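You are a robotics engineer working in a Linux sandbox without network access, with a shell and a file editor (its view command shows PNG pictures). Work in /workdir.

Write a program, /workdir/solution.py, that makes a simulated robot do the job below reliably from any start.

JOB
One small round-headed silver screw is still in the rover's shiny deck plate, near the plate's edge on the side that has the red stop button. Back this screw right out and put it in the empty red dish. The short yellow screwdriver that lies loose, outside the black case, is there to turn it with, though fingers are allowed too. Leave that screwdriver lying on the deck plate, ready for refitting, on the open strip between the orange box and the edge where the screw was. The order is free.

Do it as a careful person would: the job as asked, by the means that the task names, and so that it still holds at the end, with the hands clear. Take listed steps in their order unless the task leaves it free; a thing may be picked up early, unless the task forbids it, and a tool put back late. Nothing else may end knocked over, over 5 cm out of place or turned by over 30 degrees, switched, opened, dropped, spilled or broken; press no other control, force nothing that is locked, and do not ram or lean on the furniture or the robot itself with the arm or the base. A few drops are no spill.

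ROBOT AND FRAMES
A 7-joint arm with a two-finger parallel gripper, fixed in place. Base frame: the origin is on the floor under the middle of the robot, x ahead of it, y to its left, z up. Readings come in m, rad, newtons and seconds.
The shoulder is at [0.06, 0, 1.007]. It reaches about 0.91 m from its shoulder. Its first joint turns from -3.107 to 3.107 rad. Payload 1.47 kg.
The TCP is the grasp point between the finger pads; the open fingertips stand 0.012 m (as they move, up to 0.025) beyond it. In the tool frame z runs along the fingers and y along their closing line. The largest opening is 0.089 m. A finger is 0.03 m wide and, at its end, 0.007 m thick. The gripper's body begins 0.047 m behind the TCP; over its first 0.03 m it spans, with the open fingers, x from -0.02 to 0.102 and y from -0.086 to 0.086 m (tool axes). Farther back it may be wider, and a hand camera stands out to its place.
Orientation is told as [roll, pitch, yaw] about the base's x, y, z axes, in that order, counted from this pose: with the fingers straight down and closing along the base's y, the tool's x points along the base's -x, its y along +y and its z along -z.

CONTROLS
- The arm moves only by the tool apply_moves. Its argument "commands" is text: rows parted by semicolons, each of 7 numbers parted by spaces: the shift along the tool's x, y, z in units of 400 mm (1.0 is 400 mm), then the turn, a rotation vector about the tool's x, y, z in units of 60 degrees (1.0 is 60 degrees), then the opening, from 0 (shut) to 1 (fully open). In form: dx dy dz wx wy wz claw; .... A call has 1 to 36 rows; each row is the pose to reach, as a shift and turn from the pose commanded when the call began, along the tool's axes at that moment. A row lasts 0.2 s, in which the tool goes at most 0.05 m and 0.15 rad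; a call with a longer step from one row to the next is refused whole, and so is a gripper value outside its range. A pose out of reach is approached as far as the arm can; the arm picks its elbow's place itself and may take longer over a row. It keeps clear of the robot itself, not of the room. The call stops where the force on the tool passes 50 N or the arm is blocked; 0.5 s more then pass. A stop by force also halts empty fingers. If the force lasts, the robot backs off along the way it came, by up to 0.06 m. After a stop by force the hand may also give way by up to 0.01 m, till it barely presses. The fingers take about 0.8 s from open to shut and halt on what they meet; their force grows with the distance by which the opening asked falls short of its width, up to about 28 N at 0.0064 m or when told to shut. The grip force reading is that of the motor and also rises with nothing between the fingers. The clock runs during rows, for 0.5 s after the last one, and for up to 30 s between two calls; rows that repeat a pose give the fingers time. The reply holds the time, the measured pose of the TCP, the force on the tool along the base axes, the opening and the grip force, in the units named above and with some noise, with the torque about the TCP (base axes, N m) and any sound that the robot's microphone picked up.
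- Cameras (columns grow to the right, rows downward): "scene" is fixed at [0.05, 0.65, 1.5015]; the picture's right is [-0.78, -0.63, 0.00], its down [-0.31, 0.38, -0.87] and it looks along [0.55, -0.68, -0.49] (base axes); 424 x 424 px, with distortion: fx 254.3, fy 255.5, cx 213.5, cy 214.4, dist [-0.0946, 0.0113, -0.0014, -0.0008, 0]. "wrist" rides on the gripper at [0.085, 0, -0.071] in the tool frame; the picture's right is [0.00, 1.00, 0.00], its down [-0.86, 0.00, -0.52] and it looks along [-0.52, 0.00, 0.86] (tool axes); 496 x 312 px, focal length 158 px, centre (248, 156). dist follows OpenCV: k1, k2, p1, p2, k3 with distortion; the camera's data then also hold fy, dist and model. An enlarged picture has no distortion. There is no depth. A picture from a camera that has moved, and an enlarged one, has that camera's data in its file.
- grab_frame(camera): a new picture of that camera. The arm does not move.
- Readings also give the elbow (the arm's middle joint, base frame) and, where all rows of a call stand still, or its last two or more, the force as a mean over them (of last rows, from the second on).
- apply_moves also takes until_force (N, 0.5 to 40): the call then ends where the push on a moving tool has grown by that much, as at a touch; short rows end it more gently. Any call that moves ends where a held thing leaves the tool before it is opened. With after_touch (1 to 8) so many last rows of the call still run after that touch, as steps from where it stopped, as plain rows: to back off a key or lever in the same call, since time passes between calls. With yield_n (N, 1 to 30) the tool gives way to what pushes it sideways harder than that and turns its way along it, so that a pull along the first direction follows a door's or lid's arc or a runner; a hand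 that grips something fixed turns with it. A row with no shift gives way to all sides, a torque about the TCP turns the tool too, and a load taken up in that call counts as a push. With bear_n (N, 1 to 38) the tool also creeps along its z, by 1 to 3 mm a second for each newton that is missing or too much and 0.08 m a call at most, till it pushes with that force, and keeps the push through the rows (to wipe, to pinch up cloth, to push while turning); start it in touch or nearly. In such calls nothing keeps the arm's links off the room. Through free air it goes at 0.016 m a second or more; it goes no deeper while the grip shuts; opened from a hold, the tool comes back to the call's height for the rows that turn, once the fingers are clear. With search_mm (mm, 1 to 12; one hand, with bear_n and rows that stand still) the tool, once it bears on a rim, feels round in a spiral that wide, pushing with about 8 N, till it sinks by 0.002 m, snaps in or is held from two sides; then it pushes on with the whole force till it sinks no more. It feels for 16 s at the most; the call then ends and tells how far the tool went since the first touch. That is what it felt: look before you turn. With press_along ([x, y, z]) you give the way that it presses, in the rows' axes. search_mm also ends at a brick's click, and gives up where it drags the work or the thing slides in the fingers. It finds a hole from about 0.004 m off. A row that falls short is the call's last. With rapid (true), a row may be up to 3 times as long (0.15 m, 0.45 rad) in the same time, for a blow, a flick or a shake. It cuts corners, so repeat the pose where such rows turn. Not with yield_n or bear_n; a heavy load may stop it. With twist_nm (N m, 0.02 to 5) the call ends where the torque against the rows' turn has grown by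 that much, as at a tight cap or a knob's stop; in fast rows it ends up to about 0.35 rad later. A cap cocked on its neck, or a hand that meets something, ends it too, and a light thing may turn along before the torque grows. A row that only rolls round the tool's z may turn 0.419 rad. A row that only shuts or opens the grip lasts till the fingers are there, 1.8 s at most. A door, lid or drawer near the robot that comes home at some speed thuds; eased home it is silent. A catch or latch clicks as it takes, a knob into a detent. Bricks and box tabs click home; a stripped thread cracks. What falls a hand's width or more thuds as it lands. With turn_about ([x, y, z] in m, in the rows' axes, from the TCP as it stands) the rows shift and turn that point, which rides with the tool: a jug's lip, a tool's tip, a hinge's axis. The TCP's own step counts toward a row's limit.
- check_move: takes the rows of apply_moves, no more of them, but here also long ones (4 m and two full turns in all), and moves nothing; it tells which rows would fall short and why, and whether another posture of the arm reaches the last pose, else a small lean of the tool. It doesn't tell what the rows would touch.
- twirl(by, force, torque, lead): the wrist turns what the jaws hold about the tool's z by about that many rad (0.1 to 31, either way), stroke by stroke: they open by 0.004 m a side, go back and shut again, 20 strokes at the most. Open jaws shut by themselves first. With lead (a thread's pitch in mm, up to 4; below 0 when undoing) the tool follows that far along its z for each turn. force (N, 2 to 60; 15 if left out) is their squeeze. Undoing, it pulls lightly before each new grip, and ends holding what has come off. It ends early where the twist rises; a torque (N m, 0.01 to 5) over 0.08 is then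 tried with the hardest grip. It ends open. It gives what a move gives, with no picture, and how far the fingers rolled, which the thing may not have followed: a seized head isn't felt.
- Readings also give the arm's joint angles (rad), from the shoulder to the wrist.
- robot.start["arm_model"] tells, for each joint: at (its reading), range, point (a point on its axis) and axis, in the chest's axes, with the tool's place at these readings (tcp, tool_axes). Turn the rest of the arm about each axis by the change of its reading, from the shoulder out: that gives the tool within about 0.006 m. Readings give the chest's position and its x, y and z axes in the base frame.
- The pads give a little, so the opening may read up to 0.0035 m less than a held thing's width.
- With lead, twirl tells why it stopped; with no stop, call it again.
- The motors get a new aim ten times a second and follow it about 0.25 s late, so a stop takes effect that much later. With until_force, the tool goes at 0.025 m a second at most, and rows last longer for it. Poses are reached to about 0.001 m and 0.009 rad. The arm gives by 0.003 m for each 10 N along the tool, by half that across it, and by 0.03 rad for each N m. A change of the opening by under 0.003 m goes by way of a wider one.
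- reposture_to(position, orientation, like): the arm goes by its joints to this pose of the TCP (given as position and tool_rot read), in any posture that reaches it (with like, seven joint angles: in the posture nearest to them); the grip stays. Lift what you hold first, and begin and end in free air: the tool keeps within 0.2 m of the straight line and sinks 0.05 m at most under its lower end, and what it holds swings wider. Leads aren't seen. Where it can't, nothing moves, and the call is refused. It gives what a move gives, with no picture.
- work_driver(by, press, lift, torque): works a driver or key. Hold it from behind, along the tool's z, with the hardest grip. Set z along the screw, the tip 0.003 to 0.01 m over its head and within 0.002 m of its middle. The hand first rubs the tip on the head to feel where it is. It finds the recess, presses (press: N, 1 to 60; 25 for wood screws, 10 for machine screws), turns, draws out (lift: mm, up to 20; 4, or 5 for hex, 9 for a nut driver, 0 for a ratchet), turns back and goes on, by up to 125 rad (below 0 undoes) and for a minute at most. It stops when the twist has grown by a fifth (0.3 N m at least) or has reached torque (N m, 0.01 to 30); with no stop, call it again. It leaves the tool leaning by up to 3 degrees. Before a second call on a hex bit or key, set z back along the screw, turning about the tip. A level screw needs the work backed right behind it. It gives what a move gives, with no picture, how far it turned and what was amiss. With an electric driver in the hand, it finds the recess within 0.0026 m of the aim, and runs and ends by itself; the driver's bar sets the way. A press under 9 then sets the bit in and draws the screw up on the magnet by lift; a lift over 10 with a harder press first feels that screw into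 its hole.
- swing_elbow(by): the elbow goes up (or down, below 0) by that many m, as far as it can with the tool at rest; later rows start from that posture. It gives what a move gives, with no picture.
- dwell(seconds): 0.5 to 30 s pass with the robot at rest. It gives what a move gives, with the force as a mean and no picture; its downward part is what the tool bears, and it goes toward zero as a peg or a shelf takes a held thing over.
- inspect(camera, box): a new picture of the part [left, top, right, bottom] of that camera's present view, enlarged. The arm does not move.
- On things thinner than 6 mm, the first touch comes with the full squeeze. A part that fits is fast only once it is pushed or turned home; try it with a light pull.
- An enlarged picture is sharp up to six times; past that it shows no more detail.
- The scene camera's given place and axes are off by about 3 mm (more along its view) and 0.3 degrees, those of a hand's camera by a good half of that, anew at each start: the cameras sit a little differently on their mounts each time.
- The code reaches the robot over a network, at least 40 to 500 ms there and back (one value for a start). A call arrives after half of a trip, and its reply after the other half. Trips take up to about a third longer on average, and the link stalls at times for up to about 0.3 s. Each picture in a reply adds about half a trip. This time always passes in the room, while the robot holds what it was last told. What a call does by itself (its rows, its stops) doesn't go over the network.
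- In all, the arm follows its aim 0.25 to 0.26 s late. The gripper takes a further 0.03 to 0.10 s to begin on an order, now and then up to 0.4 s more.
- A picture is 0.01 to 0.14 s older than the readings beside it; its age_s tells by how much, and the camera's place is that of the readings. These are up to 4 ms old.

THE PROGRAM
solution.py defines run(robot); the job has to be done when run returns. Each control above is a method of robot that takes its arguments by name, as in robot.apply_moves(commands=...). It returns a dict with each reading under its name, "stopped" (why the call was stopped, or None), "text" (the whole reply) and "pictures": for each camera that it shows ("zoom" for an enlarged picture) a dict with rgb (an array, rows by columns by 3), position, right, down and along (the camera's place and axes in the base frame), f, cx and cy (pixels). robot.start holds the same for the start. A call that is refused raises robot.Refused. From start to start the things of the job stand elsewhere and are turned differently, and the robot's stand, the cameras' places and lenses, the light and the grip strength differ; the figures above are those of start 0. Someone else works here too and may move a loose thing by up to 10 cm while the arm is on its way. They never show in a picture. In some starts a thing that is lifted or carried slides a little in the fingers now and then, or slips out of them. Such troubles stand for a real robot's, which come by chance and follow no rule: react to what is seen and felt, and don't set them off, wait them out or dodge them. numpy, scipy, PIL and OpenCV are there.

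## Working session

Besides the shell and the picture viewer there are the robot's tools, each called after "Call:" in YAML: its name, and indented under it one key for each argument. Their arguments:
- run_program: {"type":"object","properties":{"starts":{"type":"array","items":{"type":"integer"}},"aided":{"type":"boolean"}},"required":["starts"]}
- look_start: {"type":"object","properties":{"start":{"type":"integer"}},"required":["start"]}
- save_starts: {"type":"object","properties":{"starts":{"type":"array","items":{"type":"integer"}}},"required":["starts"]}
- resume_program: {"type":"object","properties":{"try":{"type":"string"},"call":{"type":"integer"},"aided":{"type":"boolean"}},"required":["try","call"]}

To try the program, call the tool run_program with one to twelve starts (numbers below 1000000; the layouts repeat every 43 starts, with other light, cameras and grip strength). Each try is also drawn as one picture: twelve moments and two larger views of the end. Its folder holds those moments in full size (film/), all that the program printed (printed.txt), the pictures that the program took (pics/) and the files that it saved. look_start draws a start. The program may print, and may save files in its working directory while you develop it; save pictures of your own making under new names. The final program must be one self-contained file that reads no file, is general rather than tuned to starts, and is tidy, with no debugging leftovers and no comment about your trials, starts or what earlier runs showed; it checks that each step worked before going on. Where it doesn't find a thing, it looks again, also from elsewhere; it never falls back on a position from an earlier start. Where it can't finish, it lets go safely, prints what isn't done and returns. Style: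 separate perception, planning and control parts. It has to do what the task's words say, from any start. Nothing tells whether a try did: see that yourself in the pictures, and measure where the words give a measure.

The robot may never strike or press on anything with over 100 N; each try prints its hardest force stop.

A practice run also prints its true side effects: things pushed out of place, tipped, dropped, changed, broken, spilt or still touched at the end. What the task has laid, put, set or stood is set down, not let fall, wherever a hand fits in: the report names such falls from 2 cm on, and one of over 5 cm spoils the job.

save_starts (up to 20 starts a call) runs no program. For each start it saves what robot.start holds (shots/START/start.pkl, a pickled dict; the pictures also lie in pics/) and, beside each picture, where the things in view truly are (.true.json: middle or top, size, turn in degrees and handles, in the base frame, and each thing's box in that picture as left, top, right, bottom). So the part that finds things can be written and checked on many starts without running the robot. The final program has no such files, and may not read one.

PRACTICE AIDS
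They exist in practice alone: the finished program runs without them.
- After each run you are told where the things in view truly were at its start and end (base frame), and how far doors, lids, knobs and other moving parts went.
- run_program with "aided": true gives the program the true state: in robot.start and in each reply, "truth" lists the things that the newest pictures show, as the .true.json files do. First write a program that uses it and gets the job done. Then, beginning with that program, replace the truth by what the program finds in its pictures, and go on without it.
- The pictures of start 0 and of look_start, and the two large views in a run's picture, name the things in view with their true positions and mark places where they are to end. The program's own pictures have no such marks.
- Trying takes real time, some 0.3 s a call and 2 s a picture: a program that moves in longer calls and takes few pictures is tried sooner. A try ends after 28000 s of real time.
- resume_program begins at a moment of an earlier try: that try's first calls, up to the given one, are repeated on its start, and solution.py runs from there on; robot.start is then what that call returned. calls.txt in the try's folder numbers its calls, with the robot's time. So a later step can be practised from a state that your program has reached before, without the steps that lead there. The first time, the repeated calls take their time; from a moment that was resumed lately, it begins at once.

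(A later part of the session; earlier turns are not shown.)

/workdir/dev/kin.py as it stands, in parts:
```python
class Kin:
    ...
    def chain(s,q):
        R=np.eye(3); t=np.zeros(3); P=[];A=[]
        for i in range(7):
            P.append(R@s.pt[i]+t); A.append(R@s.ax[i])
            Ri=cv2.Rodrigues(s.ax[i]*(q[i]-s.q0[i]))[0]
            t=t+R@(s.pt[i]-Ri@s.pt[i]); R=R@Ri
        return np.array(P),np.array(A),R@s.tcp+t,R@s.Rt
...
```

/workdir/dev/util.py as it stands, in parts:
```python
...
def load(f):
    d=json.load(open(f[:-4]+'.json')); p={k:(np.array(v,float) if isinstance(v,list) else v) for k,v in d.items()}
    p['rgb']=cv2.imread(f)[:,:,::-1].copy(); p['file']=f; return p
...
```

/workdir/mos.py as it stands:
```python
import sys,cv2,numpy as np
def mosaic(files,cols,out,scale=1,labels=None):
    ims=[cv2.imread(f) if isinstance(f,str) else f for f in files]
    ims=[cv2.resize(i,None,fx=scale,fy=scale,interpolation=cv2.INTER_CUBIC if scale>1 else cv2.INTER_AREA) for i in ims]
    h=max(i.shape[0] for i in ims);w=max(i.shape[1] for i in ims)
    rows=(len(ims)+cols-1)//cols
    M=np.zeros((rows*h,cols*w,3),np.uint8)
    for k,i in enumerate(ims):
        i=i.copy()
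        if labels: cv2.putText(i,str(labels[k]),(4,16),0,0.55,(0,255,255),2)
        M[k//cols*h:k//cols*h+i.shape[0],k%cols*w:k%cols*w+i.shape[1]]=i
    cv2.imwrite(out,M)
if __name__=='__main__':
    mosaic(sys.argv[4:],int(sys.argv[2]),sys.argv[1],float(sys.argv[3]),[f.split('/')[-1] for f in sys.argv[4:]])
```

View /workdir/tmp/a.png

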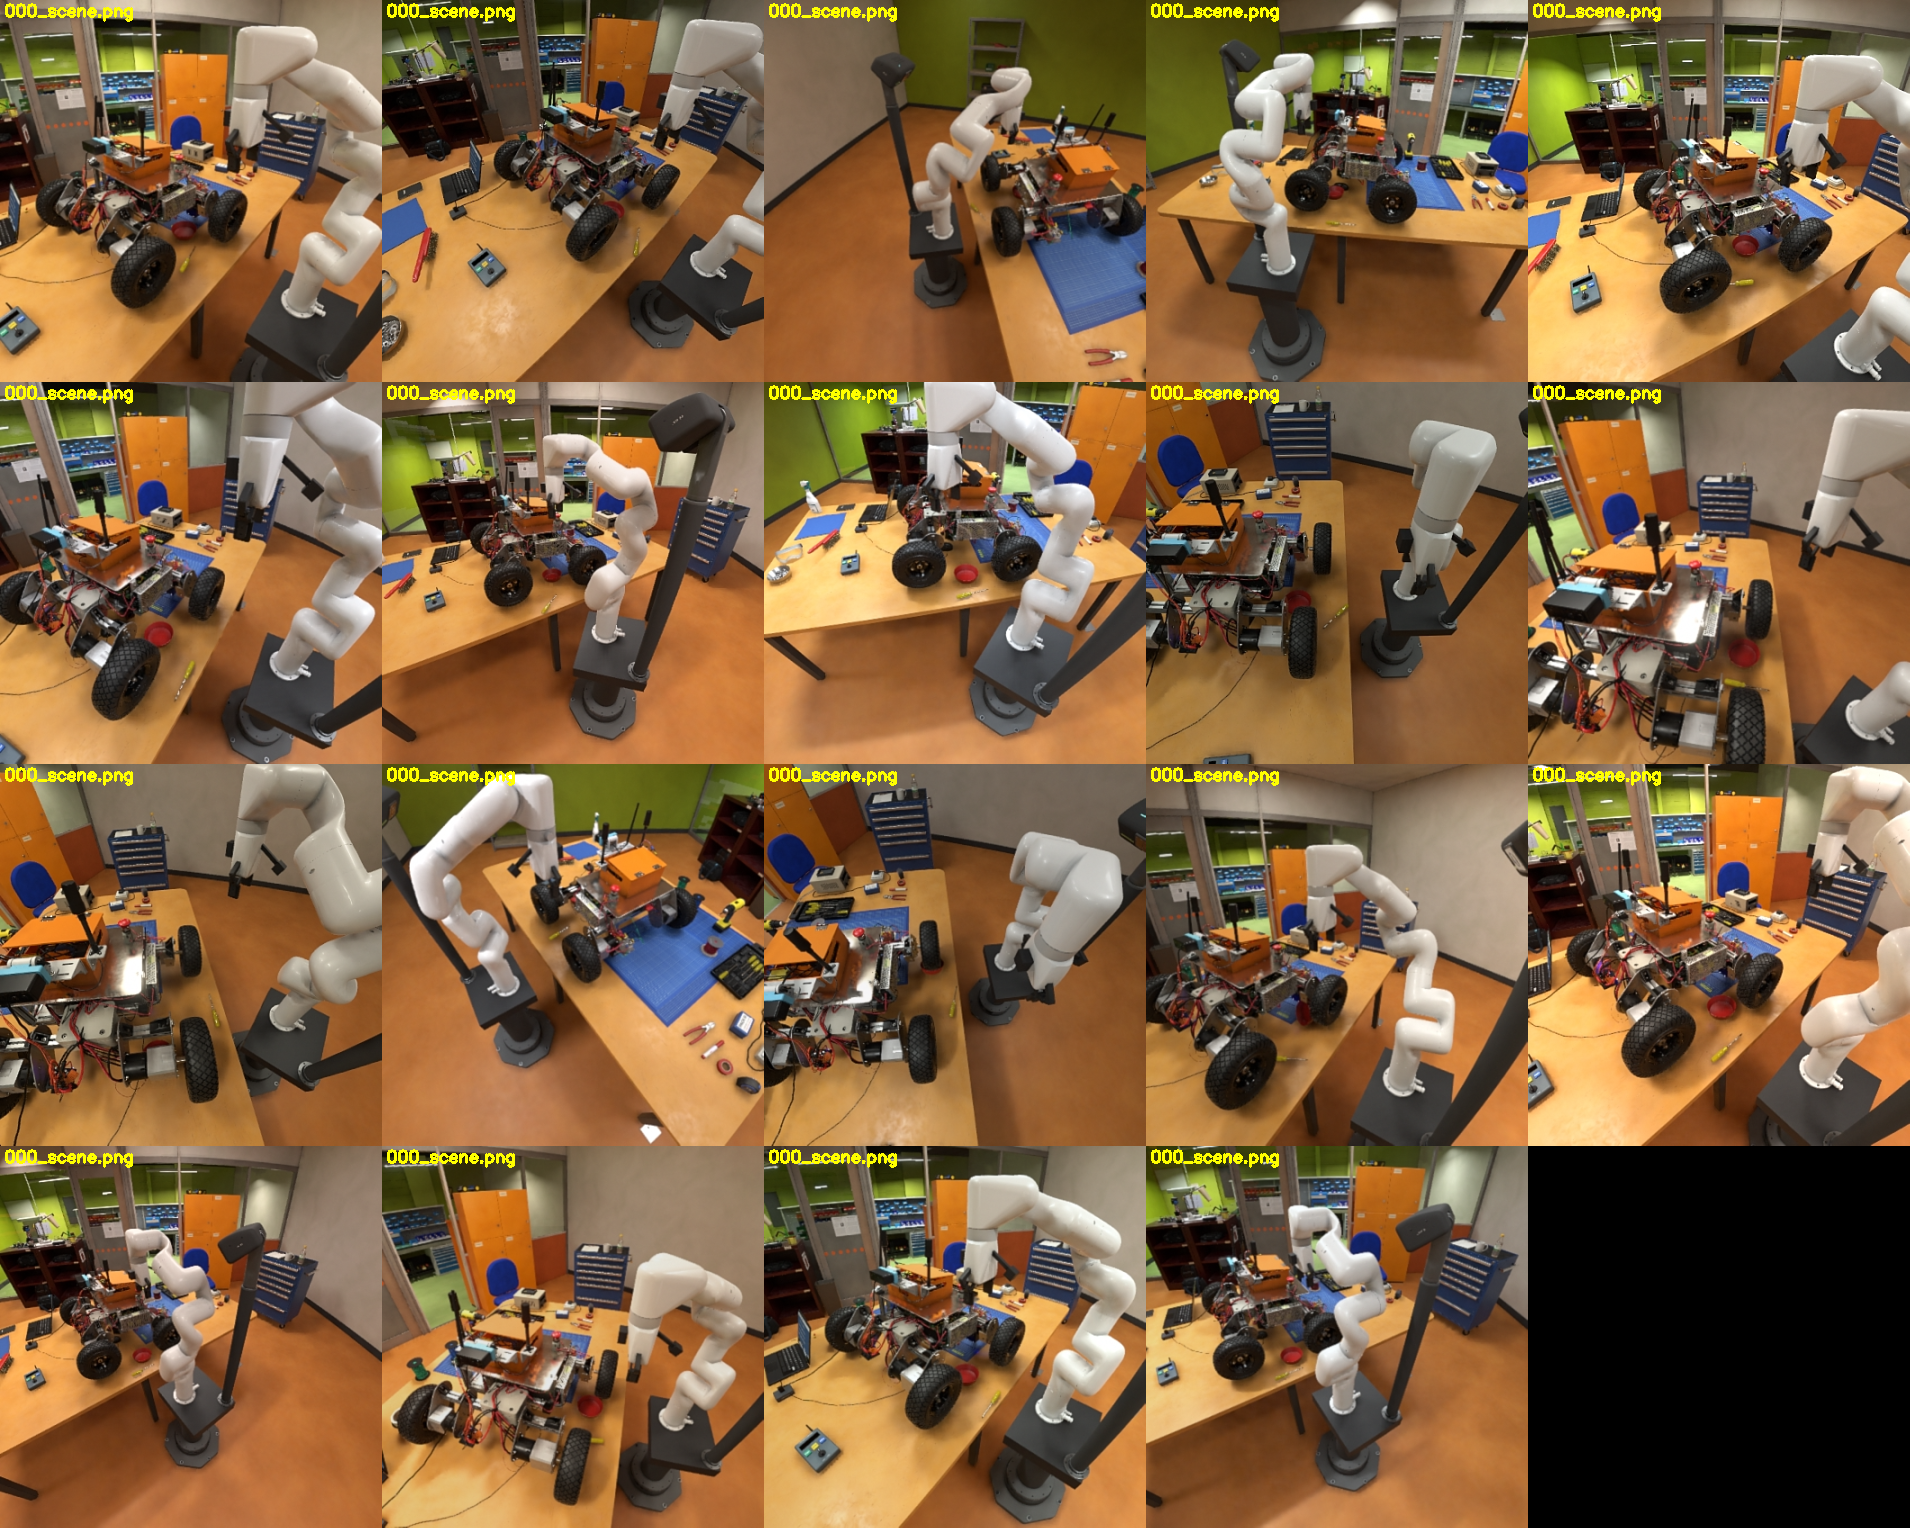

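View /workdir/tmp/b.png

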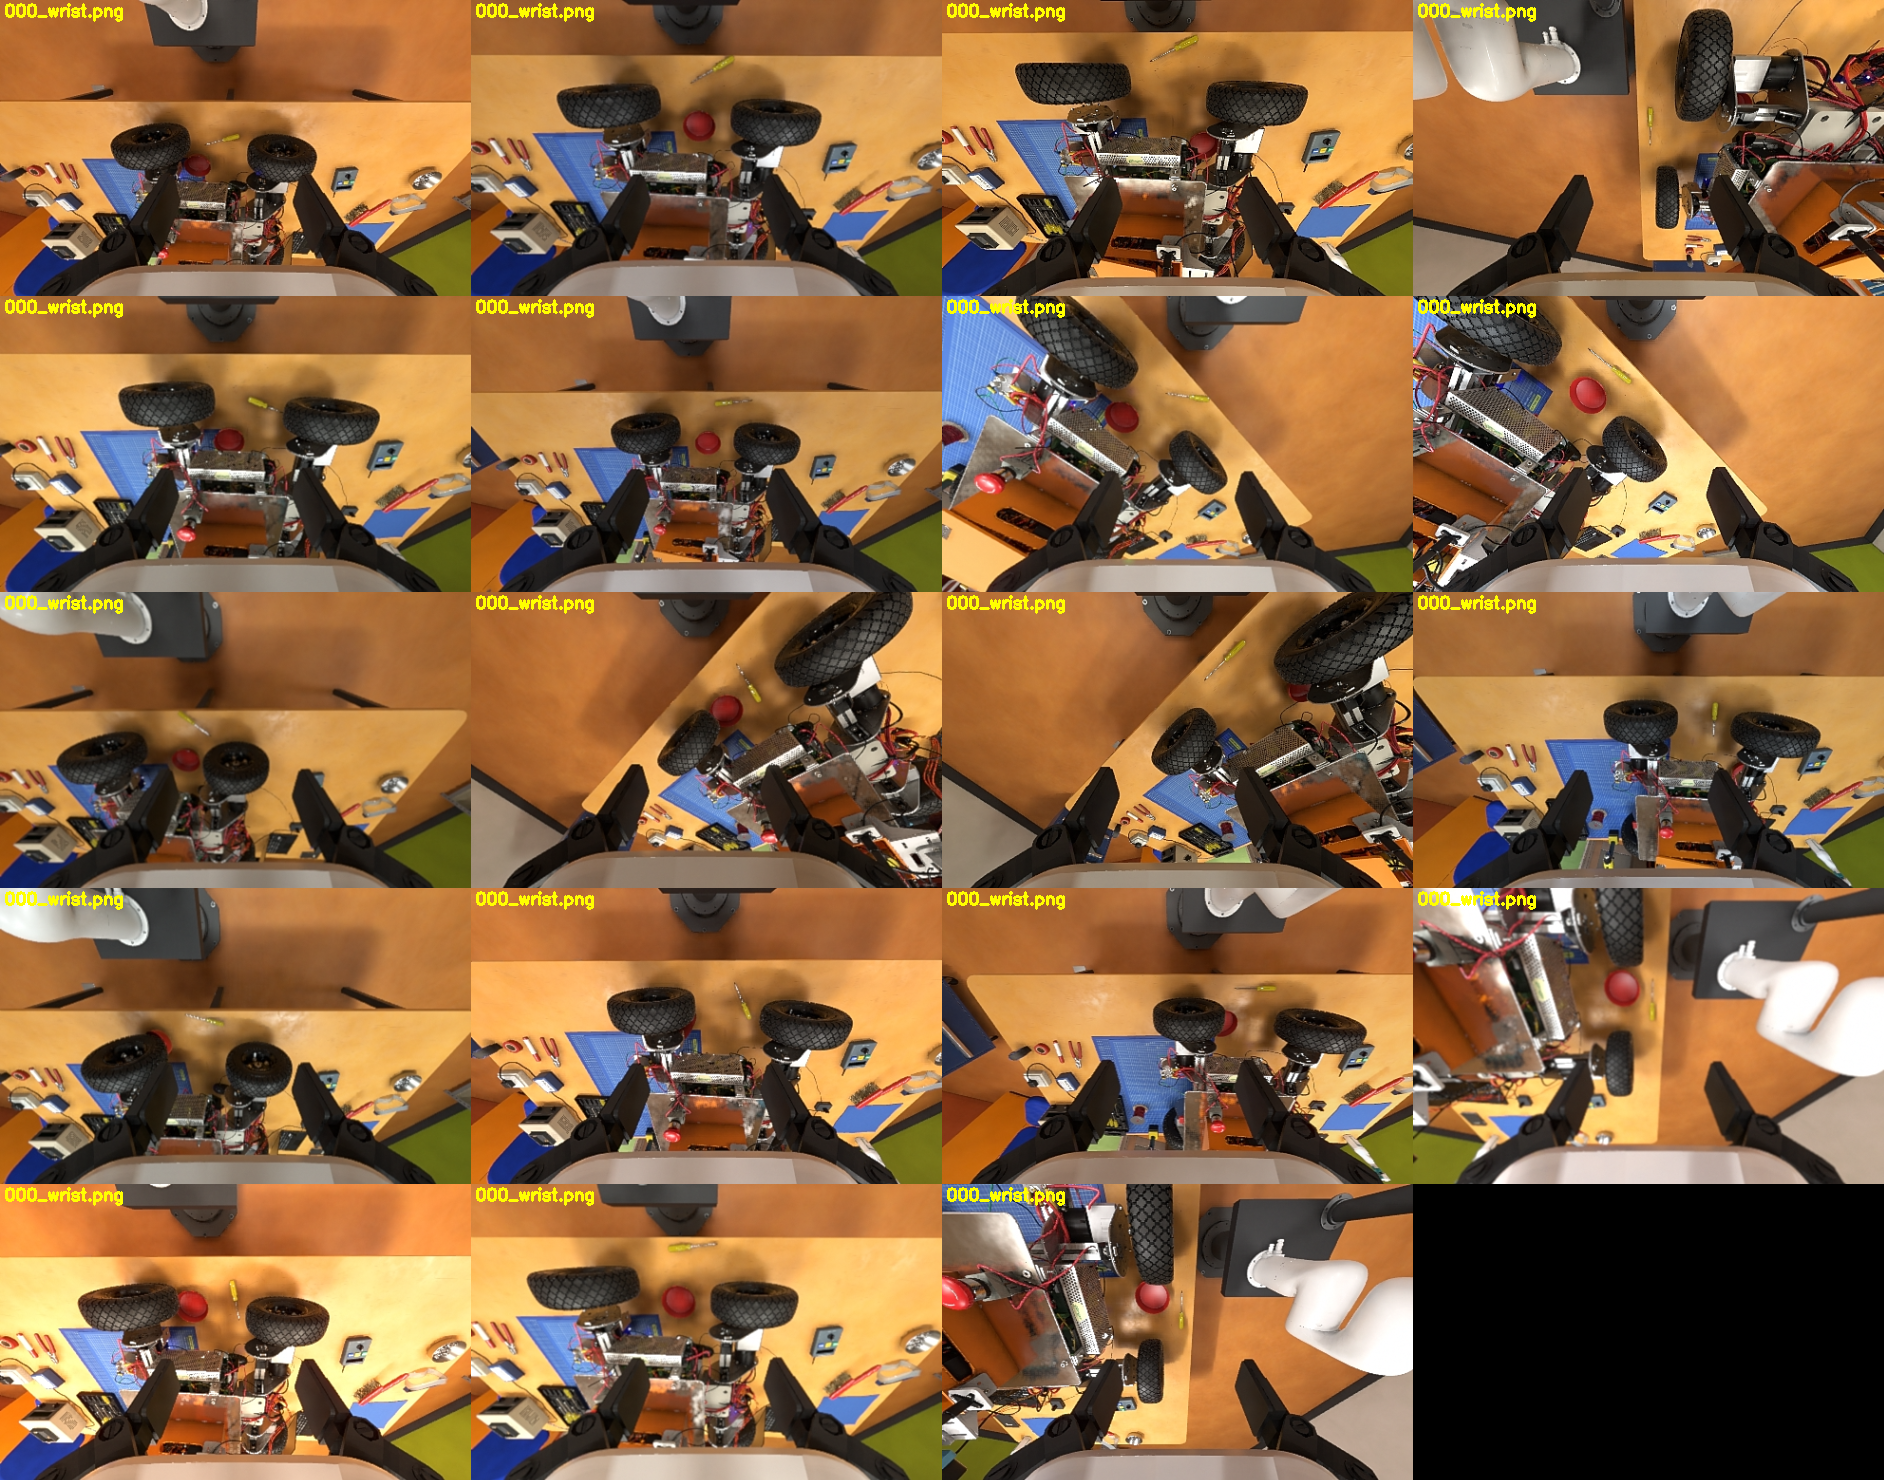

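```bash
cd /workdir; cat > tmp/t.py <<'E'
import pickle,numpy as np,sys
exec(open('dev/base.py').read()); exec(open('dev/kin.py').read())
np.set_printoptions(precision=4,suppress=True,linewidth=160)
for s in (0,3,16):
    st=pickle.load(open(f'shots/{s}/start.pkl','rb'))
    k=Kin(st); P,A,t,R=k.chain(np.zeros(7)); print(P.ravel(),A.ravel(),t,R.ravel(),sep='\n')
print(st.keys()); print(st['arm_model']); print({k:(v if k!='rgb' else v.shape) for k,v in st['pictures']['scene'].items()})
L=pickle.load(open('runs/012_start8/log.pkl','rb')); print(type(L),len(L)); print([ (type(x), getattr(x,'keys',lambda:None)()) for x in L[:1]])
E
python3 tmp/t.py; cat dev/e3.py | head -60; ls runs/012_start8/pics runs/010_start8/pics; cat dev/ortho.py
```

```text
[ 0.06   -0.0002  1.0072  0.06   -0.0002  1.0072  0.06   -0.0002  1.3002  0.1125 -0.0003  1.3003  0.035  -0.0002  1.6428  0.035  -0.0002  1.6428 -0.041
 -0.0001  1.7398]
[ 0.      0.      1.      0.0002  1.      0.     -0.0001  0.      1.      0.0002  1.     -0.0001  0.      0.0001  1.      0.0002  1.     -0.0001  0.0001
  0.0001  1.    ]
[-0.0409 -0.0001  1.8896]
[-1.     -0.0001  0.0001  0.0001 -1.      0.0001  0.0001  0.0001  1.    ]
[ 0.0601 -0.0001  1.007   0.0601 -0.0001  1.007   0.0601 -0.0001  1.3     0.1127 -0.0001  1.3     0.0352 -0.0001  1.6425  0.0352 -0.0001  1.6425 -0.0408
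 -0.      1.7395]
[ 0.      0.      1.      0.0001  1.      0.      0.0001 -0.      1.      0.      1.     -0.      0.0001  0.0001  1.      0.0001  1.     -0.      0.0002
  0.      1.    ]
[-0.0408 -0.      1.8893]
[-1.     -0.0001  0.0002  0.0001 -1.      0.      0.0002  0.      1.    ]
[ 0.06    0.0001  1.0067  0.06    0.0001  1.0067  0.06    0.0001  1.2997  0.1125  0.0001  1.2997  0.035   0.0001  1.6421  0.035   0.0001  1.6421 -0.0411
  0.0001  1.7391]
[ 0.      0.      1.      0.0005  1.      0.     -0.     -0.      1.      0.0005  1.      0.     -0.0001 -0.0001  1.      0.0005  1.      0.0001 -0.0001
 -0.0001  1.    ]
[-0.0411  0.0001  1.8889]
[-1.     -0.0006 -0.0001  0.0006 -1.     -0.0001 -0.0001 -0.0001  1.    ]
dict_keys(['stopped', 'text', 'time', 'position', 'tool_rot', 'wrist_force', 'wrist_torque', 'width', 'finger_force', 'joint angles', 'elbow', 'chest position', 'chest axes', 'pictures', 'arm_model'])
{'at': [-1.55509, -0.34418, -0.0014, 1.52542, -0.0007, 1.96053, 1.58528], 'range': [[-3.05433, 3.05433], [-2.02458, 2.05949], [-3.05433, 3.05433], [-0.05236, 3.15905], [-3.05433, 3.05433], [-1.65806, 3.10669], [-3.05433, 3.05433]], 'point': [[0.06, 0.0, 0.0], [0.06, 0.0, 0.0], [0.0585, 0.0989, 0.2758], [0.0592, 0.0494, 0.2935], [0.0632, -0.2379, 0.4953], [0.0632, -0.2379, 0.4953], [0.0642, -0.3139, 0.3983]], 'axis': [[0.0, 0.0, 1.0], [0.9999, 0.0156, 0.0], [-0.0053, 0.3374, 0.9413], [0.9999, 0.0143, 0.0005], [0.013, -0.925, 0.3799], [0.9999, 0.014, -0.0001], [-0.0001, 0.0001, -1.0]], 'slides': [False, False, False, False, False, False, False], 'tcp': [0.0642, -0.3139, 0.2485], 'tool_axes': [[-1.0, 0.0004, 0.0001], [0.0004, 1.0, 0.0001], [-0.0001, 0.0001, -1.0]]}
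{'position': array([0.4   , 0.5   , 1.6615]), 'right': array([-0.7847,  0.6199,  0.    ]), 'down': array([ 0.3979,  0.5037, -0.7668]), 'along': array([-0.4754, -0.6017, -0.6419]), 'f': 204.7, 'cx': 213.5, 'cy': 214.4, 'fy': 205.7, 'dist': array([-0.0946,  0.0113, -0.0014, -0.0008,  0.    ]), 'model': 'radial', 'age_s': 0.031, 'rgb': (424, 424, 3)}
<class 'list'> 32
[(<class 'tuple'>, None)]
def run(robot):
    a=Arm(robot); k=Kin(robot.start); cam=robot.start['pictures']['scene']; log=[]
    rng=np.random.default_rng(1)
    def repq(q):
        P,A,p,R=k.chain(q)
        try: a.note(robot.reposture_to(position=list(map(float,p)),orientation=list(map(float,rpy_of(R))),like=list(map(float,q))))
        except robot.Refused as ex: print('REFUSED',np.round(q,2),ex); return False
        a.p,a.R=p,R; return True
    def shot(P,w):
        u,v=proj(cam,P); u=np.clip(u,w,424-w); v=np.clip(v,w,424-w)
        r=robot.inspect(camera='scene',box=[float(u-w),float(v-w),float(u+w),float(v+w)])
        l=a.last; log.append((r['pictures']['zoom'],l['joint angles'],l['width'],l['position'],l['tool_rot']))
    a.go(claw=0.1,hold=4)
    for q in Q:
        P,A,p,R=k.chain(q)
        if repq(q): shot((p+P[4])/2,88)
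    pickle.dump(log,open('log.pkl','wb'))
runs/010_start8/pics:
000_scene.json
000_scene.png
000_wrist.json
000_wrist.png
004_zoom.json
004_zoom.png
008_zoom.json
008_zoom.png
012_zoom.json
012_zoom.png
016_zoom.json
016_zoom.png
017_zoom.json
017_zoom.png
021_zoom.json
021_zoom.png
023_zoom.json
023_zoom.png
026_zoom.json
026_zoom.png

runs/012_start8/pics:
000_scene.json
000_scene.png
000_wrist.json
000_wrist.png
003_zoom.json
003_zoom.png
006_zoom.json
006_zoom.png
009_zoom.json
009_zoom.png
011_zoom.json
011_zoom.png
014_zoom.json
014_zoom.png
016_zoom.json
016_zoom.png
019_zoom.json
019_zoom.png
021_zoom.json
021_zoom.png
024_zoom.json
024_zoom.png
026_zoom.json
026_zoom.png
029_zoom.json
029_zoom.png
031_zoom.json
031_zoom.png
034_zoom.json
034_zoom.png
036_zoom.json
036_zoom.png
039_zoom.json
039_zoom.png
041_zoom.json
041_zoom.png
044_zoom.json
044_zoom.png
046_zoom.json
046_zoom.png
049_zoom.json
049_zoom.png
051_zoom.json
051_zoom.png
054_zoom.json
054_zoom.png
056_zoom.json
056_zoom.png
059_zoom.json
059_zoom.png
061_zoom.json
061_zoom.png
064_zoom.json
064_zoom.png
066_zoom.json
066_zoom.png
069_zoom.json
069_zoom.png
071_zoom.json
071_zoom.png
074_zoom.json
074_zoom.png
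076_zoom.json
076_zoom.png
079_zoom.json
079_zoom.png
081_zoom.json
081_zoom.png
import numpy as np,cv2
def ortho(pts,col,ax,rng,S=1400,front=1):
    (a0,a1),(b0,b1)=rng; a,b=ax; c=3-a-b
    W,H=int((a1-a0)*S),int((b1-b0)*S); im=np.full((H,W,3),(200,255,200),np.uint8)
    o=np.argsort(front*pts[:,c]); p=pts[o]; cl=col[o]
    x=((p[:,a]-a0)*S).astype(int); y=((b1-p[:,b])*S).astype(int); ok=(x>=0)&(x<W)&(y>=0)&(y<H)
    im[y[ok],x[ok]]=cl[ok][:,::-1]
    for t in np.arange(np.ceil(a0/0.05)*0.05,a1,0.05):
        X=int((t-a0)*S); im[::3,X]=(255,0,0); cv2.putText(im,'%.2f'%t,(X+1,H-4),0,0.4,(255,0,0),1)
    for t in np.arange(np.ceil(b0/0.05)*0.05,b1,0.05):
        Yy=min(H-1,int((b1-t)*S)); im[Yy,::3]=(255,0,0); cv2.putText(im,'%.2f'%t,(1,Yy-2),0,0.4,(255,0,0),1)
    return im
```

```bash
mkdir -p /workdir/src; cd /workdir; cat > src/p1_model.py <<'E'
"""Back the screw out of the rover's deck, put it in the red dish, lay the screwdriver on the deck.

The file has four parts: models (shapes of the things and of the arm), perception (pictures to
poses), planning (poses to postures and paths) and control (the moves and the checks of the job).
"""
from dataclasses import dataclass

import cv2
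import numpy as np
from scipy.optimize import minimize
from scipy.spatial.transform import Rotation

# ======================================================================================
# Models
# ======================================================================================

EX, EY, EZ = np.eye(3)
FINGERS_DOWN = np.diag([-1.0, 1.0, -1.0])
TABLE_Z = 0.75


def unit(v):
    v = np.asarray(v, float)
    return v / np.maximum(np.linalg.norm(v, axis=-1, keepdims=True), 1e-12)


def turn(axis, angle):
    return Rotation.from_rotvec(unit(axis) * angle).as_matrix()


def axes_from(z, x_hint):
    """Right-handed axes (columns) with this z, and x as near to the hint as it can be."""
    z = unit(z)
    x = unit(x_hint - np.dot(x_hint, z) * z)
    return np.stack([x, np.cross(z, x), z], axis=1)


def ring(radius, z, count=24):
    a = np.linspace(0, 2 * np.pi, count, endpoint=False)
    return np.stack([radius * np.cos(a), radius * np.sin(a), np.full(count, z)], axis=1)


@dataclass
class Pose:
    p: np.ndarray
    R: np.ndarray

    def out(self, points):
        """Points of this frame, told in the outer frame."""
        return np.asarray(points, float) @ self.R.T + self.p

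    def into(self, points):
        """Points of the outer frame, told in this frame."""
        return (np.asarray(points, float) - self.p) @ self.R

    def shifted(self, by):
        return Pose(self.p + by, self.R)


# The rover's frame lies on the deck, in the middle of the open strip: x runs along the strip
# toward the stop button, y from the deck's edge toward the orange box, z is the deck's normal.
DECK_HEIGHT = 0.318
DECK_TILT = axes_from([0.07, -0.04, 1.0], EX)
STRIP_HALF = np.array([0.065, 0.05])
SCREW_TOP = np.array([-0.0728, -0.0503, 0.013])
SCREW_LENGTH, SCREW_HEAD = 0.022, 0.009
BUTTON, BUTTON_RADIUS = np.array([0.0967, -0.0116, 0.0795]), 0.022
WHEELS = np.array([[-0.2756, -0.2064, -0.2016], [0.190, -0.2574, -0.167],
                   [-0.2756, 0.52, -0.23], [0.190, 0.57, -0.20]])
WHEEL_RADIUS, WHEEL_HALF_WIDTH = 0.128, 0.045
ROVER_BOXES = np.array([  # x from, x to, y from, y to, z from, z to
    [-0.150, 0.200, -0.064, 0.400, -0.145, 0.000],   # deck and chassis
    [-0.105, 0.140, 0.052, 0.330, 0.000, 0.135],     # orange box
    [-0.096, -0.036, 0.016, 0.060, 0.085, 0.112],    # antenna bracket
    [-0.110, -0.070, 0.022, 0.060, 0.050, 0.090],    # antenna cable
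    [0.058, 0.135, -0.080, 0.012, 0.000, 0.040],     # foot and wires of the stop button
    [-0.125, 0.125, -0.113, -0.060, -0.143, -0.036],  # power supply
    [-0.135, -0.085, -0.070, -0.050, -0.177, -0.100],  # plate under the chassis
    [0.165, 0.245, -0.085, 0.000, -0.260, -0.100],   # sensor under the tail
    [0.095, 0.130, -0.185, -0.125, -0.185, -0.130],  # bracket of the rear leg
    [0.130, 0.310, -0.120, 0.400, -0.150, 0.020],    # wiring at the tail
    [-0.260, -0.100, 0.095, 0.220, 0.000, 0.200],    # camera head
    [-0.300, -0.140, 0.000, 0.330, -0.170, -0.010],  # front suspension
    [-0.300, -0.235, -0.150, -0.020, -0.238, -0.170],  # front motor
])
ROVER_RODS = np.array([  # one end, other end, radius
    [-0.0686, 0.039, 0.10, -0.0686, 0.039, 0.28, 0.015],   # antenna
    [-0.1285, 0.269, 0.05, -0.1285, 0.269, 0.35, 0.025],   # far antenna
    [0.0967, -0.0116, 0.02, 0.0967, -0.0116, 0.062, 0.025],  # stop button
    [-0.0728, -0.0503, -0.01, -0.0728, -0.0503, 0.0, 0.006],  # boss of the screw
])
ROVER_LEGS = np.array([  # x, z of the upper end; x, z of the lower end; y from, y to; radius
    [-0.200, -0.120, -0.275, -0.195, -0.160, 0.020, 0.052],
    [0.150, -0.095, 0.195, -0.165, -0.210, -0.060, 0.052],
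])

# The dish's frame lies in the middle of its foot, z toward its opening.
DISH_RIM, DISH_FOOT, DISH_HEIGHT, DISH_FLOOR = 0.063, 0.050, 0.035, 0.004

# The screwdriver's frame lies in the middle of its handle, x toward its tip.
HANDLE_LENGTH, HANDLE_RADIUS, SHAFT_LENGTH = 0.075, 0.010, 0.090

# The arm as spheres: link (1 to 7), joint whose point they are told from, offset, radius.
# The offsets hold with all joints at zero.
ARM_SPHERES = np.array([
    [1, 0, 0.0, 0.0, 0.0, 0.058],
    [2, 0, 0.0, 0.08, 0.0, 0.05], [2, 0, 0.0, 0.075, 0.07, 0.045],
    [2, 0, 0.0, 0.03, 0.11, 0.05], [2, 0, 0.0, 0.0, 0.17, 0.05],
    [3, 2, 0.0, 0.0, -0.07, 0.05], [3, 2, 0.03, 0.0, -0.03, 0.048], [3, 2, 0.0525, 0.0, 0.0, 0.05],
    [4, 3, 0.0, -0.08, 0.0, 0.048], [4, 3, -0.04, -0.07, 0.05, 0.043],
    [4, 3, -0.0775, -0.02, 0.09, 0.048], [4, 3, -0.0775, 0.0, 0.14, 0.046],
    [5, 4, 0.0, 0.0, -0.16, 0.048], [5, 4, 0.0, -0.04, -0.1, 0.038],
    [5, 4, 0.0, -0.055, -0.05, 0.035], [5, 4, 0.0, -0.055, 0.0, 0.04],
    [6, 4, 0.0, 0.02, 0.0, 0.045], [6, 4, 0.0, -0.04, 0.0, 0.045], [6, 4, -0.04, 0.015, 0.0, 0.045],
    [6, 4, -0.076, 0.0, 0.0, 0.043], [6, 4, -0.076, 0.0, 0.045, 0.04],
    [6, 4, -0.035, 0.01, 0.025, 0.04],
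])
STAND_RODS = np.array([  # the robot's column, camera post and camera head, in the base frame
    [0.06, 0.0, 0.70, 0.06, 0.0, 0.98, 0.058],
    [-0.10, 0.164, 0.70, -0.10, 0.164, 1.47, 0.03],
    [-0.063, 0.182, 1.547, -0.063, 0.182, 1.548, 0.09],
])
FINGER_REACH, FULL_OPENING = 0.025, 0.089
EYE = Pose(np.array([0.085, 0.0, -0.071]),
           np.stack([EY, unit([-0.8556, 0, -0.5177]), unit([-0.5177, 0, 0.8556])], axis=1))


def hand_spheres(width):
    """The hand at this opening as spheres (x, y, z, radius) in the tool frame."""
    half = width / 2
    paired = [[x, half + 0.004, 0.0205, 0.0045] for x in (-0.0105, 0.0, 0.0105)]
    paired += [[x, half + 0.005, 0.008, 0.007] for x in (-0.009, 0.009)]
    paired += [[x, half + 0.007, -0.008, 0.009] for x in (-0.008, 0.008)]
    paired += [[0.0, half + 0.013, -0.024, 0.016], [0.0, 0.036 + 0.72 * half, -0.042, 0.019],
               [0.0, 0.030, -0.066, 0.025], [0.0, 0.022, -0.10, 0.034], [0.0, 0.014, -0.135, 0.04]]
    paired = np.array(paired)
    single = [[0.0, 0.0, -0.064, 0.026], [0.0, 0.0, -0.165, 0.043], [0.0, -0.048, -0.165, 0.014],
              [-0.042, 0.0, -0.10, 0.026], [0.088, 0.0, -0.083, 0.021], [0.058, 0.0, -0.107, 0.014]]
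    return np.concatenate([paired, paired * [1, -1, 1, 1], single])


def rover_pose(x, y, yaw):
    """The pose of a rover that stands on the table."""
    return Pose(np.array([x, y, TABLE_Z + DECK_HEIGHT]), turn(EZ, yaw) @ DECK_TILT)


def driver_spheres(driver):
    """The screwdriver at this pose as spheres (x, y, z, radius)."""
    handle = np.linspace(-1, 1, 5) * (HANDLE_LENGTH / 2 - HANDLE_RADIUS)
    shaft = HANDLE_LENGTH / 2 + np.linspace(0.15, 1, 6) * (SHAFT_LENGTH - 0.003)
    radii = np.r_[np.full(5, HANDLE_RADIUS), np.full(6, 0.004)]
    return np.c_[driver.out(np.outer(np.r_[handle, shaft], EX)), radii]


def rod_distance(points, rods):
    """Distance from each point to the nearest of the rods."""
    along = rods[:, 3:6] - rods[:, :3]
    rel = points[:, None] - rods[:, :3]
    t = np.clip((rel * along).sum(-1) / (along * along).sum(-1), 0, 1)
    return (np.linalg.norm(rel - t[..., None] * along, axis=-1) - rods[:, 6]).min(1)


def slab_distance(*excess):
    """Signed distance to a solid, from how far a point lies beyond each pair of its faces."""
    outside = np.sqrt(sum(np.maximum(e, 0) ** 2 for e in excess))
    return outside + np.minimum(np.maximum.reduce(excess), 0)


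def rover_distance(points):
    """Signed distance to the rover of points in its frame."""
    x, y, z = points.T[:, :, None]
    b = ROVER_BOXES.T
    boxes = slab_distance(np.maximum(b[0] - x, x - b[1]), np.maximum(b[2] - y, y - b[3]),
                          np.maximum(b[4] - z, z - b[5]))
    w, shoulder = WHEELS.T, 0.02
    wheels = slab_distance(np.hypot(x - w[0], z - w[2]) - WHEEL_RADIUS + shoulder,
                           np.abs(y - w[1]) - WHEEL_HALF_WIDTH + shoulder) - shoulder
    g = ROVER_LEGS.T
    dx, dz = g[2] - g[0], g[3] - g[1]
    t = np.clip(((x - g[0]) * dx + (z - g[1]) * dz) / (dx * dx + dz * dz), 0, 1)
    legs = slab_distance(np.hypot(x - g[0] - t * dx, z - g[1] - t * dz) - g[6],
                         np.maximum(g[4] - y, y - g[5]))
    return np.minimum.reduce([boxes.min(1), wheels.min(1), legs.min(1),
                              rod_distance(points, ROVER_RODS)])


def dish_distance(points):
    """Distance to the wall and floor of the dish of points in its frame."""
    section = np.stack([np.hypot(points[:, 0], points[:, 1]), 0 * points[:, 0], points[:, 2]], axis=1)
    return rod_distance(section, np.array([
        [0.0, 0, 0.002, DISH_FOOT - 0.002, 0, 0.002, 0.002],
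        [DISH_FOOT - 0.002, 0, 0.002, DISH_RIM - 0.002, 0, DISH_HEIGHT - 0.002, 0.002]]))
E
cat > src/p3_plan.py <<'E'


# ======================================================================================
# Planning
# ======================================================================================

class Kinematics:
    """The arm's chain, for many postures at once."""

    def __init__(self, start):
        model = start["arm_model"]
        chest = Pose(np.array(start["chest position"]), np.array(start["chest axes"]).T)
        self.limits = np.array(model["range"])
        self.points = chest.out(model["point"])
        self.axes = unit(np.array(model["axis"]) @ chest.R.T)
        R, t = self.links(-np.array([model["at"]]))
        tool_axes = Rotation.from_matrix(chest.R @ np.array(model["tool_axes"]).T).as_matrix()
        self.home = Pose(R[0, 6] @ chest.out(model["tcp"]) + t[0, 6], R[0, 6] @ tool_axes)
        self.points = np.einsum("jab,jb->ja", R[0], self.points) + t[0]
        self.axes = np.einsum("jab,jb->ja", R[0], self.axes)

    def links(self, q):
        """How each link is turned and shifted in the postures q."""
        R, t = np.empty((len(q), 7, 3, 3)), np.empty((len(q), 7, 3))
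        last_R, last_t = np.eye(3)[None], np.zeros((1, 3))
        for j, (point, axis) in enumerate(zip(self.points, self.axes)):
            K = np.cross(np.eye(3), axis)
            step = np.eye(3) + np.sin(q[:, j, None, None]) * K + (1 - np.cos(q[:, j, None, None])) * (K @ K)
            last_t = last_t + (last_R @ (point - step @ point)[..., None])[..., 0]
            last_R = last_R @ step
            R[:, j], t[:, j] = last_R, last_t
        return R, t

    def tool(self, q):
        R, t = self.links(np.asarray(q, float)[None])
        return Pose(R[0, 6] @ self.home.p + t[0, 6], R[0, 6] @ self.home.R)

    def carry(self, q, points, link):
        """Where points that ride on the given links are in the postures q, and their Jacobians."""
        R, t = self.links(q)
        at = (R[:, link] @ points[..., None])[..., 0] + t[:, link]
        pivots = (R @ self.points[..., None])[..., 0] + t
        axes = (R @ self.axes[..., None])[..., 0]

        def jacobian(posture, point):
            moved = np.arange(7) <= link[point][..., None]
            lever = at[posture, point][..., None, :] - pivots[posture]
            return np.cross(axes[posture], lever) * moved[..., None]

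        return at, jacobian


class Space:
    """The room as the arm meets it, with the hand at one opening and with what it holds."""

    def __init__(self, kin, rover, width, dish=None, loose=None, held=None):
        self.kin, self.rover, self.dish, self.loose = kin, rover, dish, loose
        hand = hand_spheres(width) if held is None else np.r_[hand_spheres(width), held]
        told_from = kin.points[ARM_SPHERES[:, 1].astype(int)]
        self.centres = np.r_[told_from + ARM_SPHERES[:, 2:5], kin.home.out(hand[:, :3])]
        self.radii = np.r_[ARM_SPHERES[:, 5], hand[:, 3]]
        self.link = np.r_[ARM_SPHERES[:, 0].astype(int) - 1, np.full(len(hand), 6)]
        bulky = self.radii > 0.015
        apart = (self.link[None] - self.link[:, None] >= 3) & (self.link[None] >= 4) & bulky & bulky[:, None]
        camera = len(ARM_SPHERES) + np.argmax(hand_spheres(width)[:, 0])
        apart[self.link == 4, camera] = True
        self.pairs = np.array(np.nonzero(apart))

    def distance(self, points, link):
        """Signed distance from points of the given links to the nearest obstacle."""
        d = np.minimum(points[:, 2] - TABLE_Z, rover_distance(self.rover.into(points)))
        d = np.minimum(d, np.where(link >= 3, rod_distance(points, STAND_RODS[:1]), 1.0))
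        d = np.minimum(d, rod_distance(points, STAND_RODS[1:]))
        if self.dish is not None:
            d = np.minimum(d, dish_distance(self.dish.into(points)))
        if self.loose is not None:
            d = np.minimum(d, (np.linalg.norm(points[:, None] - self.loose[:, :3], axis=-1)
                               - self.loose[:, 3]).min(1))
        return d

    def gaps(self, at):
        """Free room round each sphere, and between the spheres that could meet each other."""
        room = self.distance(at.reshape(-1, 3), np.tile(self.link, len(at))).reshape(len(at), -1)
        a, b = self.pairs
        between = np.linalg.norm(at[:, a] - at[:, b], axis=-1) - self.radii[a] - self.radii[b]
        return room - self.radii, between

    def clearance(self, q, bulky_only=False):
        """The least free room in each of the postures q."""
        room, between = self.gaps(self.kin.carry(np.atleast_2d(q), self.centres, self.link)[0])
        return np.minimum(room[:, self.radii > 0.015 * bulky_only].min(1), between.min(1))

    def repulsion(self, q, margin):
        """Cost of coming nearer than the margin to anything: value, gradient, curvature."""
        at, jacobian = self.kin.carry(q, self.centres, self.link)
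        room, between = self.gaps(at)
        margin = np.broadcast_to(margin, room.shape)
        i, s = np.nonzero(room < margin)
        slope = np.stack([self.distance(at[i, s] + 1e-4 * e, self.link[s]) for e in np.eye(3)], axis=1)
        slope = (slope - (room[i, s] + self.radii[s])[:, None]) / 1e-4
        k, pair = np.nonzero(between < 0.03)
        a, b = self.pairs[:, pair]
        rows = np.r_[(jacobian(i, s) @ slope[..., None])[..., 0],
                     ((jacobian(k, a) - jacobian(k, b)) @ unit(at[k, a] - at[k, b])[..., None])[..., 0]]
        short = np.r_[room[i, s] - margin[i, s], between[k, pair] - 0.03]
        who = np.r_[i, k]
        cost, grad, curve = np.zeros(len(q)), np.zeros((len(q), 7)), np.zeros((len(q), 7, 7))
        np.add.at(cost, who, short ** 2)
        np.add.at(grad, who, rows * short[:, None])
        np.add.at(curve, who, rows[:, :, None] * rows[:, None, :])
        return cost, grad, curve
E
cat > dev/load.py <<'E'
import sys,json,pickle,glob,time,os
for _f in ('p1_model','p2_see','p3_plan','p4_control'):
    if os.path.exists(f'/workdir/src/{_f}.py'): exec(compile(open(f'/workdir/src/{_f}.py').read(),_f,'exec'))
np.set_printoptions(precision=4,suppress=True,linewidth=170)
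sys.path.insert(0,'/workdir')
from mos import mosaic
def loadpic(f):
    d=json.load(open(f[:-4]+'.json')); p={k:(np.array(v,float) if isinstance(v,list) else v) for k,v in d.items()}
    p['rgb']=cv2.imread(f)[:,:,::-1].copy(); p['file']=f; return p
def pproj(pic,P):
    d=np.asarray(P,float)-pic['position']; z=d@pic['along']
    return np.stack([pic['cx']+pic['f']*(d@pic['right'])/z, pic['cy']+pic['f']*(d@pic['down'])/z],-1),z
STARTS=[s for s in sorted(int(x) for x in os.listdir('/workdir/shots')) if os.path.exists(f'/workdir/shots/{s}/start.pkl')]
def truth(s):
    th={}
    for c in ('scene','wrist'):
        for t in json.load(open(f'/workdir/shots/{s}/pics/000_{c}.true.json'))['things']: th[t['name']]=t
    d=th['rover deck']; rov=rover_pose(d['top'][0],d['top'][1],np.radians(d['yaw'])); rov.p[2]=d['top'][2]
    D=th['red parts dish']; dish=Pose(np.array(D['centre'])-[0,0,0.0175],np.eye(3))
    S=th['short cross screwdriver']; R=turn(EZ,np.radians(S['yaw'])); drv=Pose(np.array(S['centre'])-0.045*R[:,0],R)
    return pickle.load(open(f'/workdir/shots/{s}/start.pkl','rb')),rov,dish,drv
E
cat > tmp/t.py <<'E'
exec(open('dev/load.py').read())
st,rov,dish,drv=truth(8); kin=Kinematics(st)
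L=pickle.load(open('runs/012_start8/log.pkl','rb'))
ims=[]
for pic,q,w,p,r in L[::3][:9]:
    sp=Space(kin,rov,w); at,_=kin.carry(np.array([q]),sp.centres,sp.link)
    uv,z=pproj(pic,at[0]); im=cv2.resize(pic['rgb'][:,:,::-1].copy(),None,fx=1.5,fy=1.5,interpolation=cv2.INTER_CUBIC)
    m=np.zeros(im.shape[:2],np.uint8)
    for (u,v),zz,rr in zip(uv,z,sp.radii): cv2.circle(m,(int(u*1.5*16),int(v*1.5*16)),int(rr*pic['f']/zz*1.5*16),1,-1,shift=4)
    cv2.drawContours(im,cv2.findContours(m,cv2.RETR_LIST,cv2.CHAIN_APPROX_NONE)[0],-1,(0,255,0),1)
    ims.append(im); print(kin.tool(q).p-p,sp.clearance(np.array(q)))
mosaic(ims,3,'tmp/a.png')
E
python3 tmp/t.py
```

```text
[-0.0005  0.0003 -0.0004] [0.0775]
[-0.0004  0.0001  0.0002] [0.0469]
[ 0.     -0.0005 -0.0006] [0.0784]
[-0.0002  0.      0.0002] [0.0732]
[ 0.     -0.0001  0.0004] [0.0673]
[-0.0003  0.0003  0.    ] [0.0726]
[-0.0005  0.0002  0.0001] [0.0708]
[-0.0003  0.0001 -0.0004] [0.1095]
[ 0.0005 -0.0003 -0.    ] [0.1258]
```

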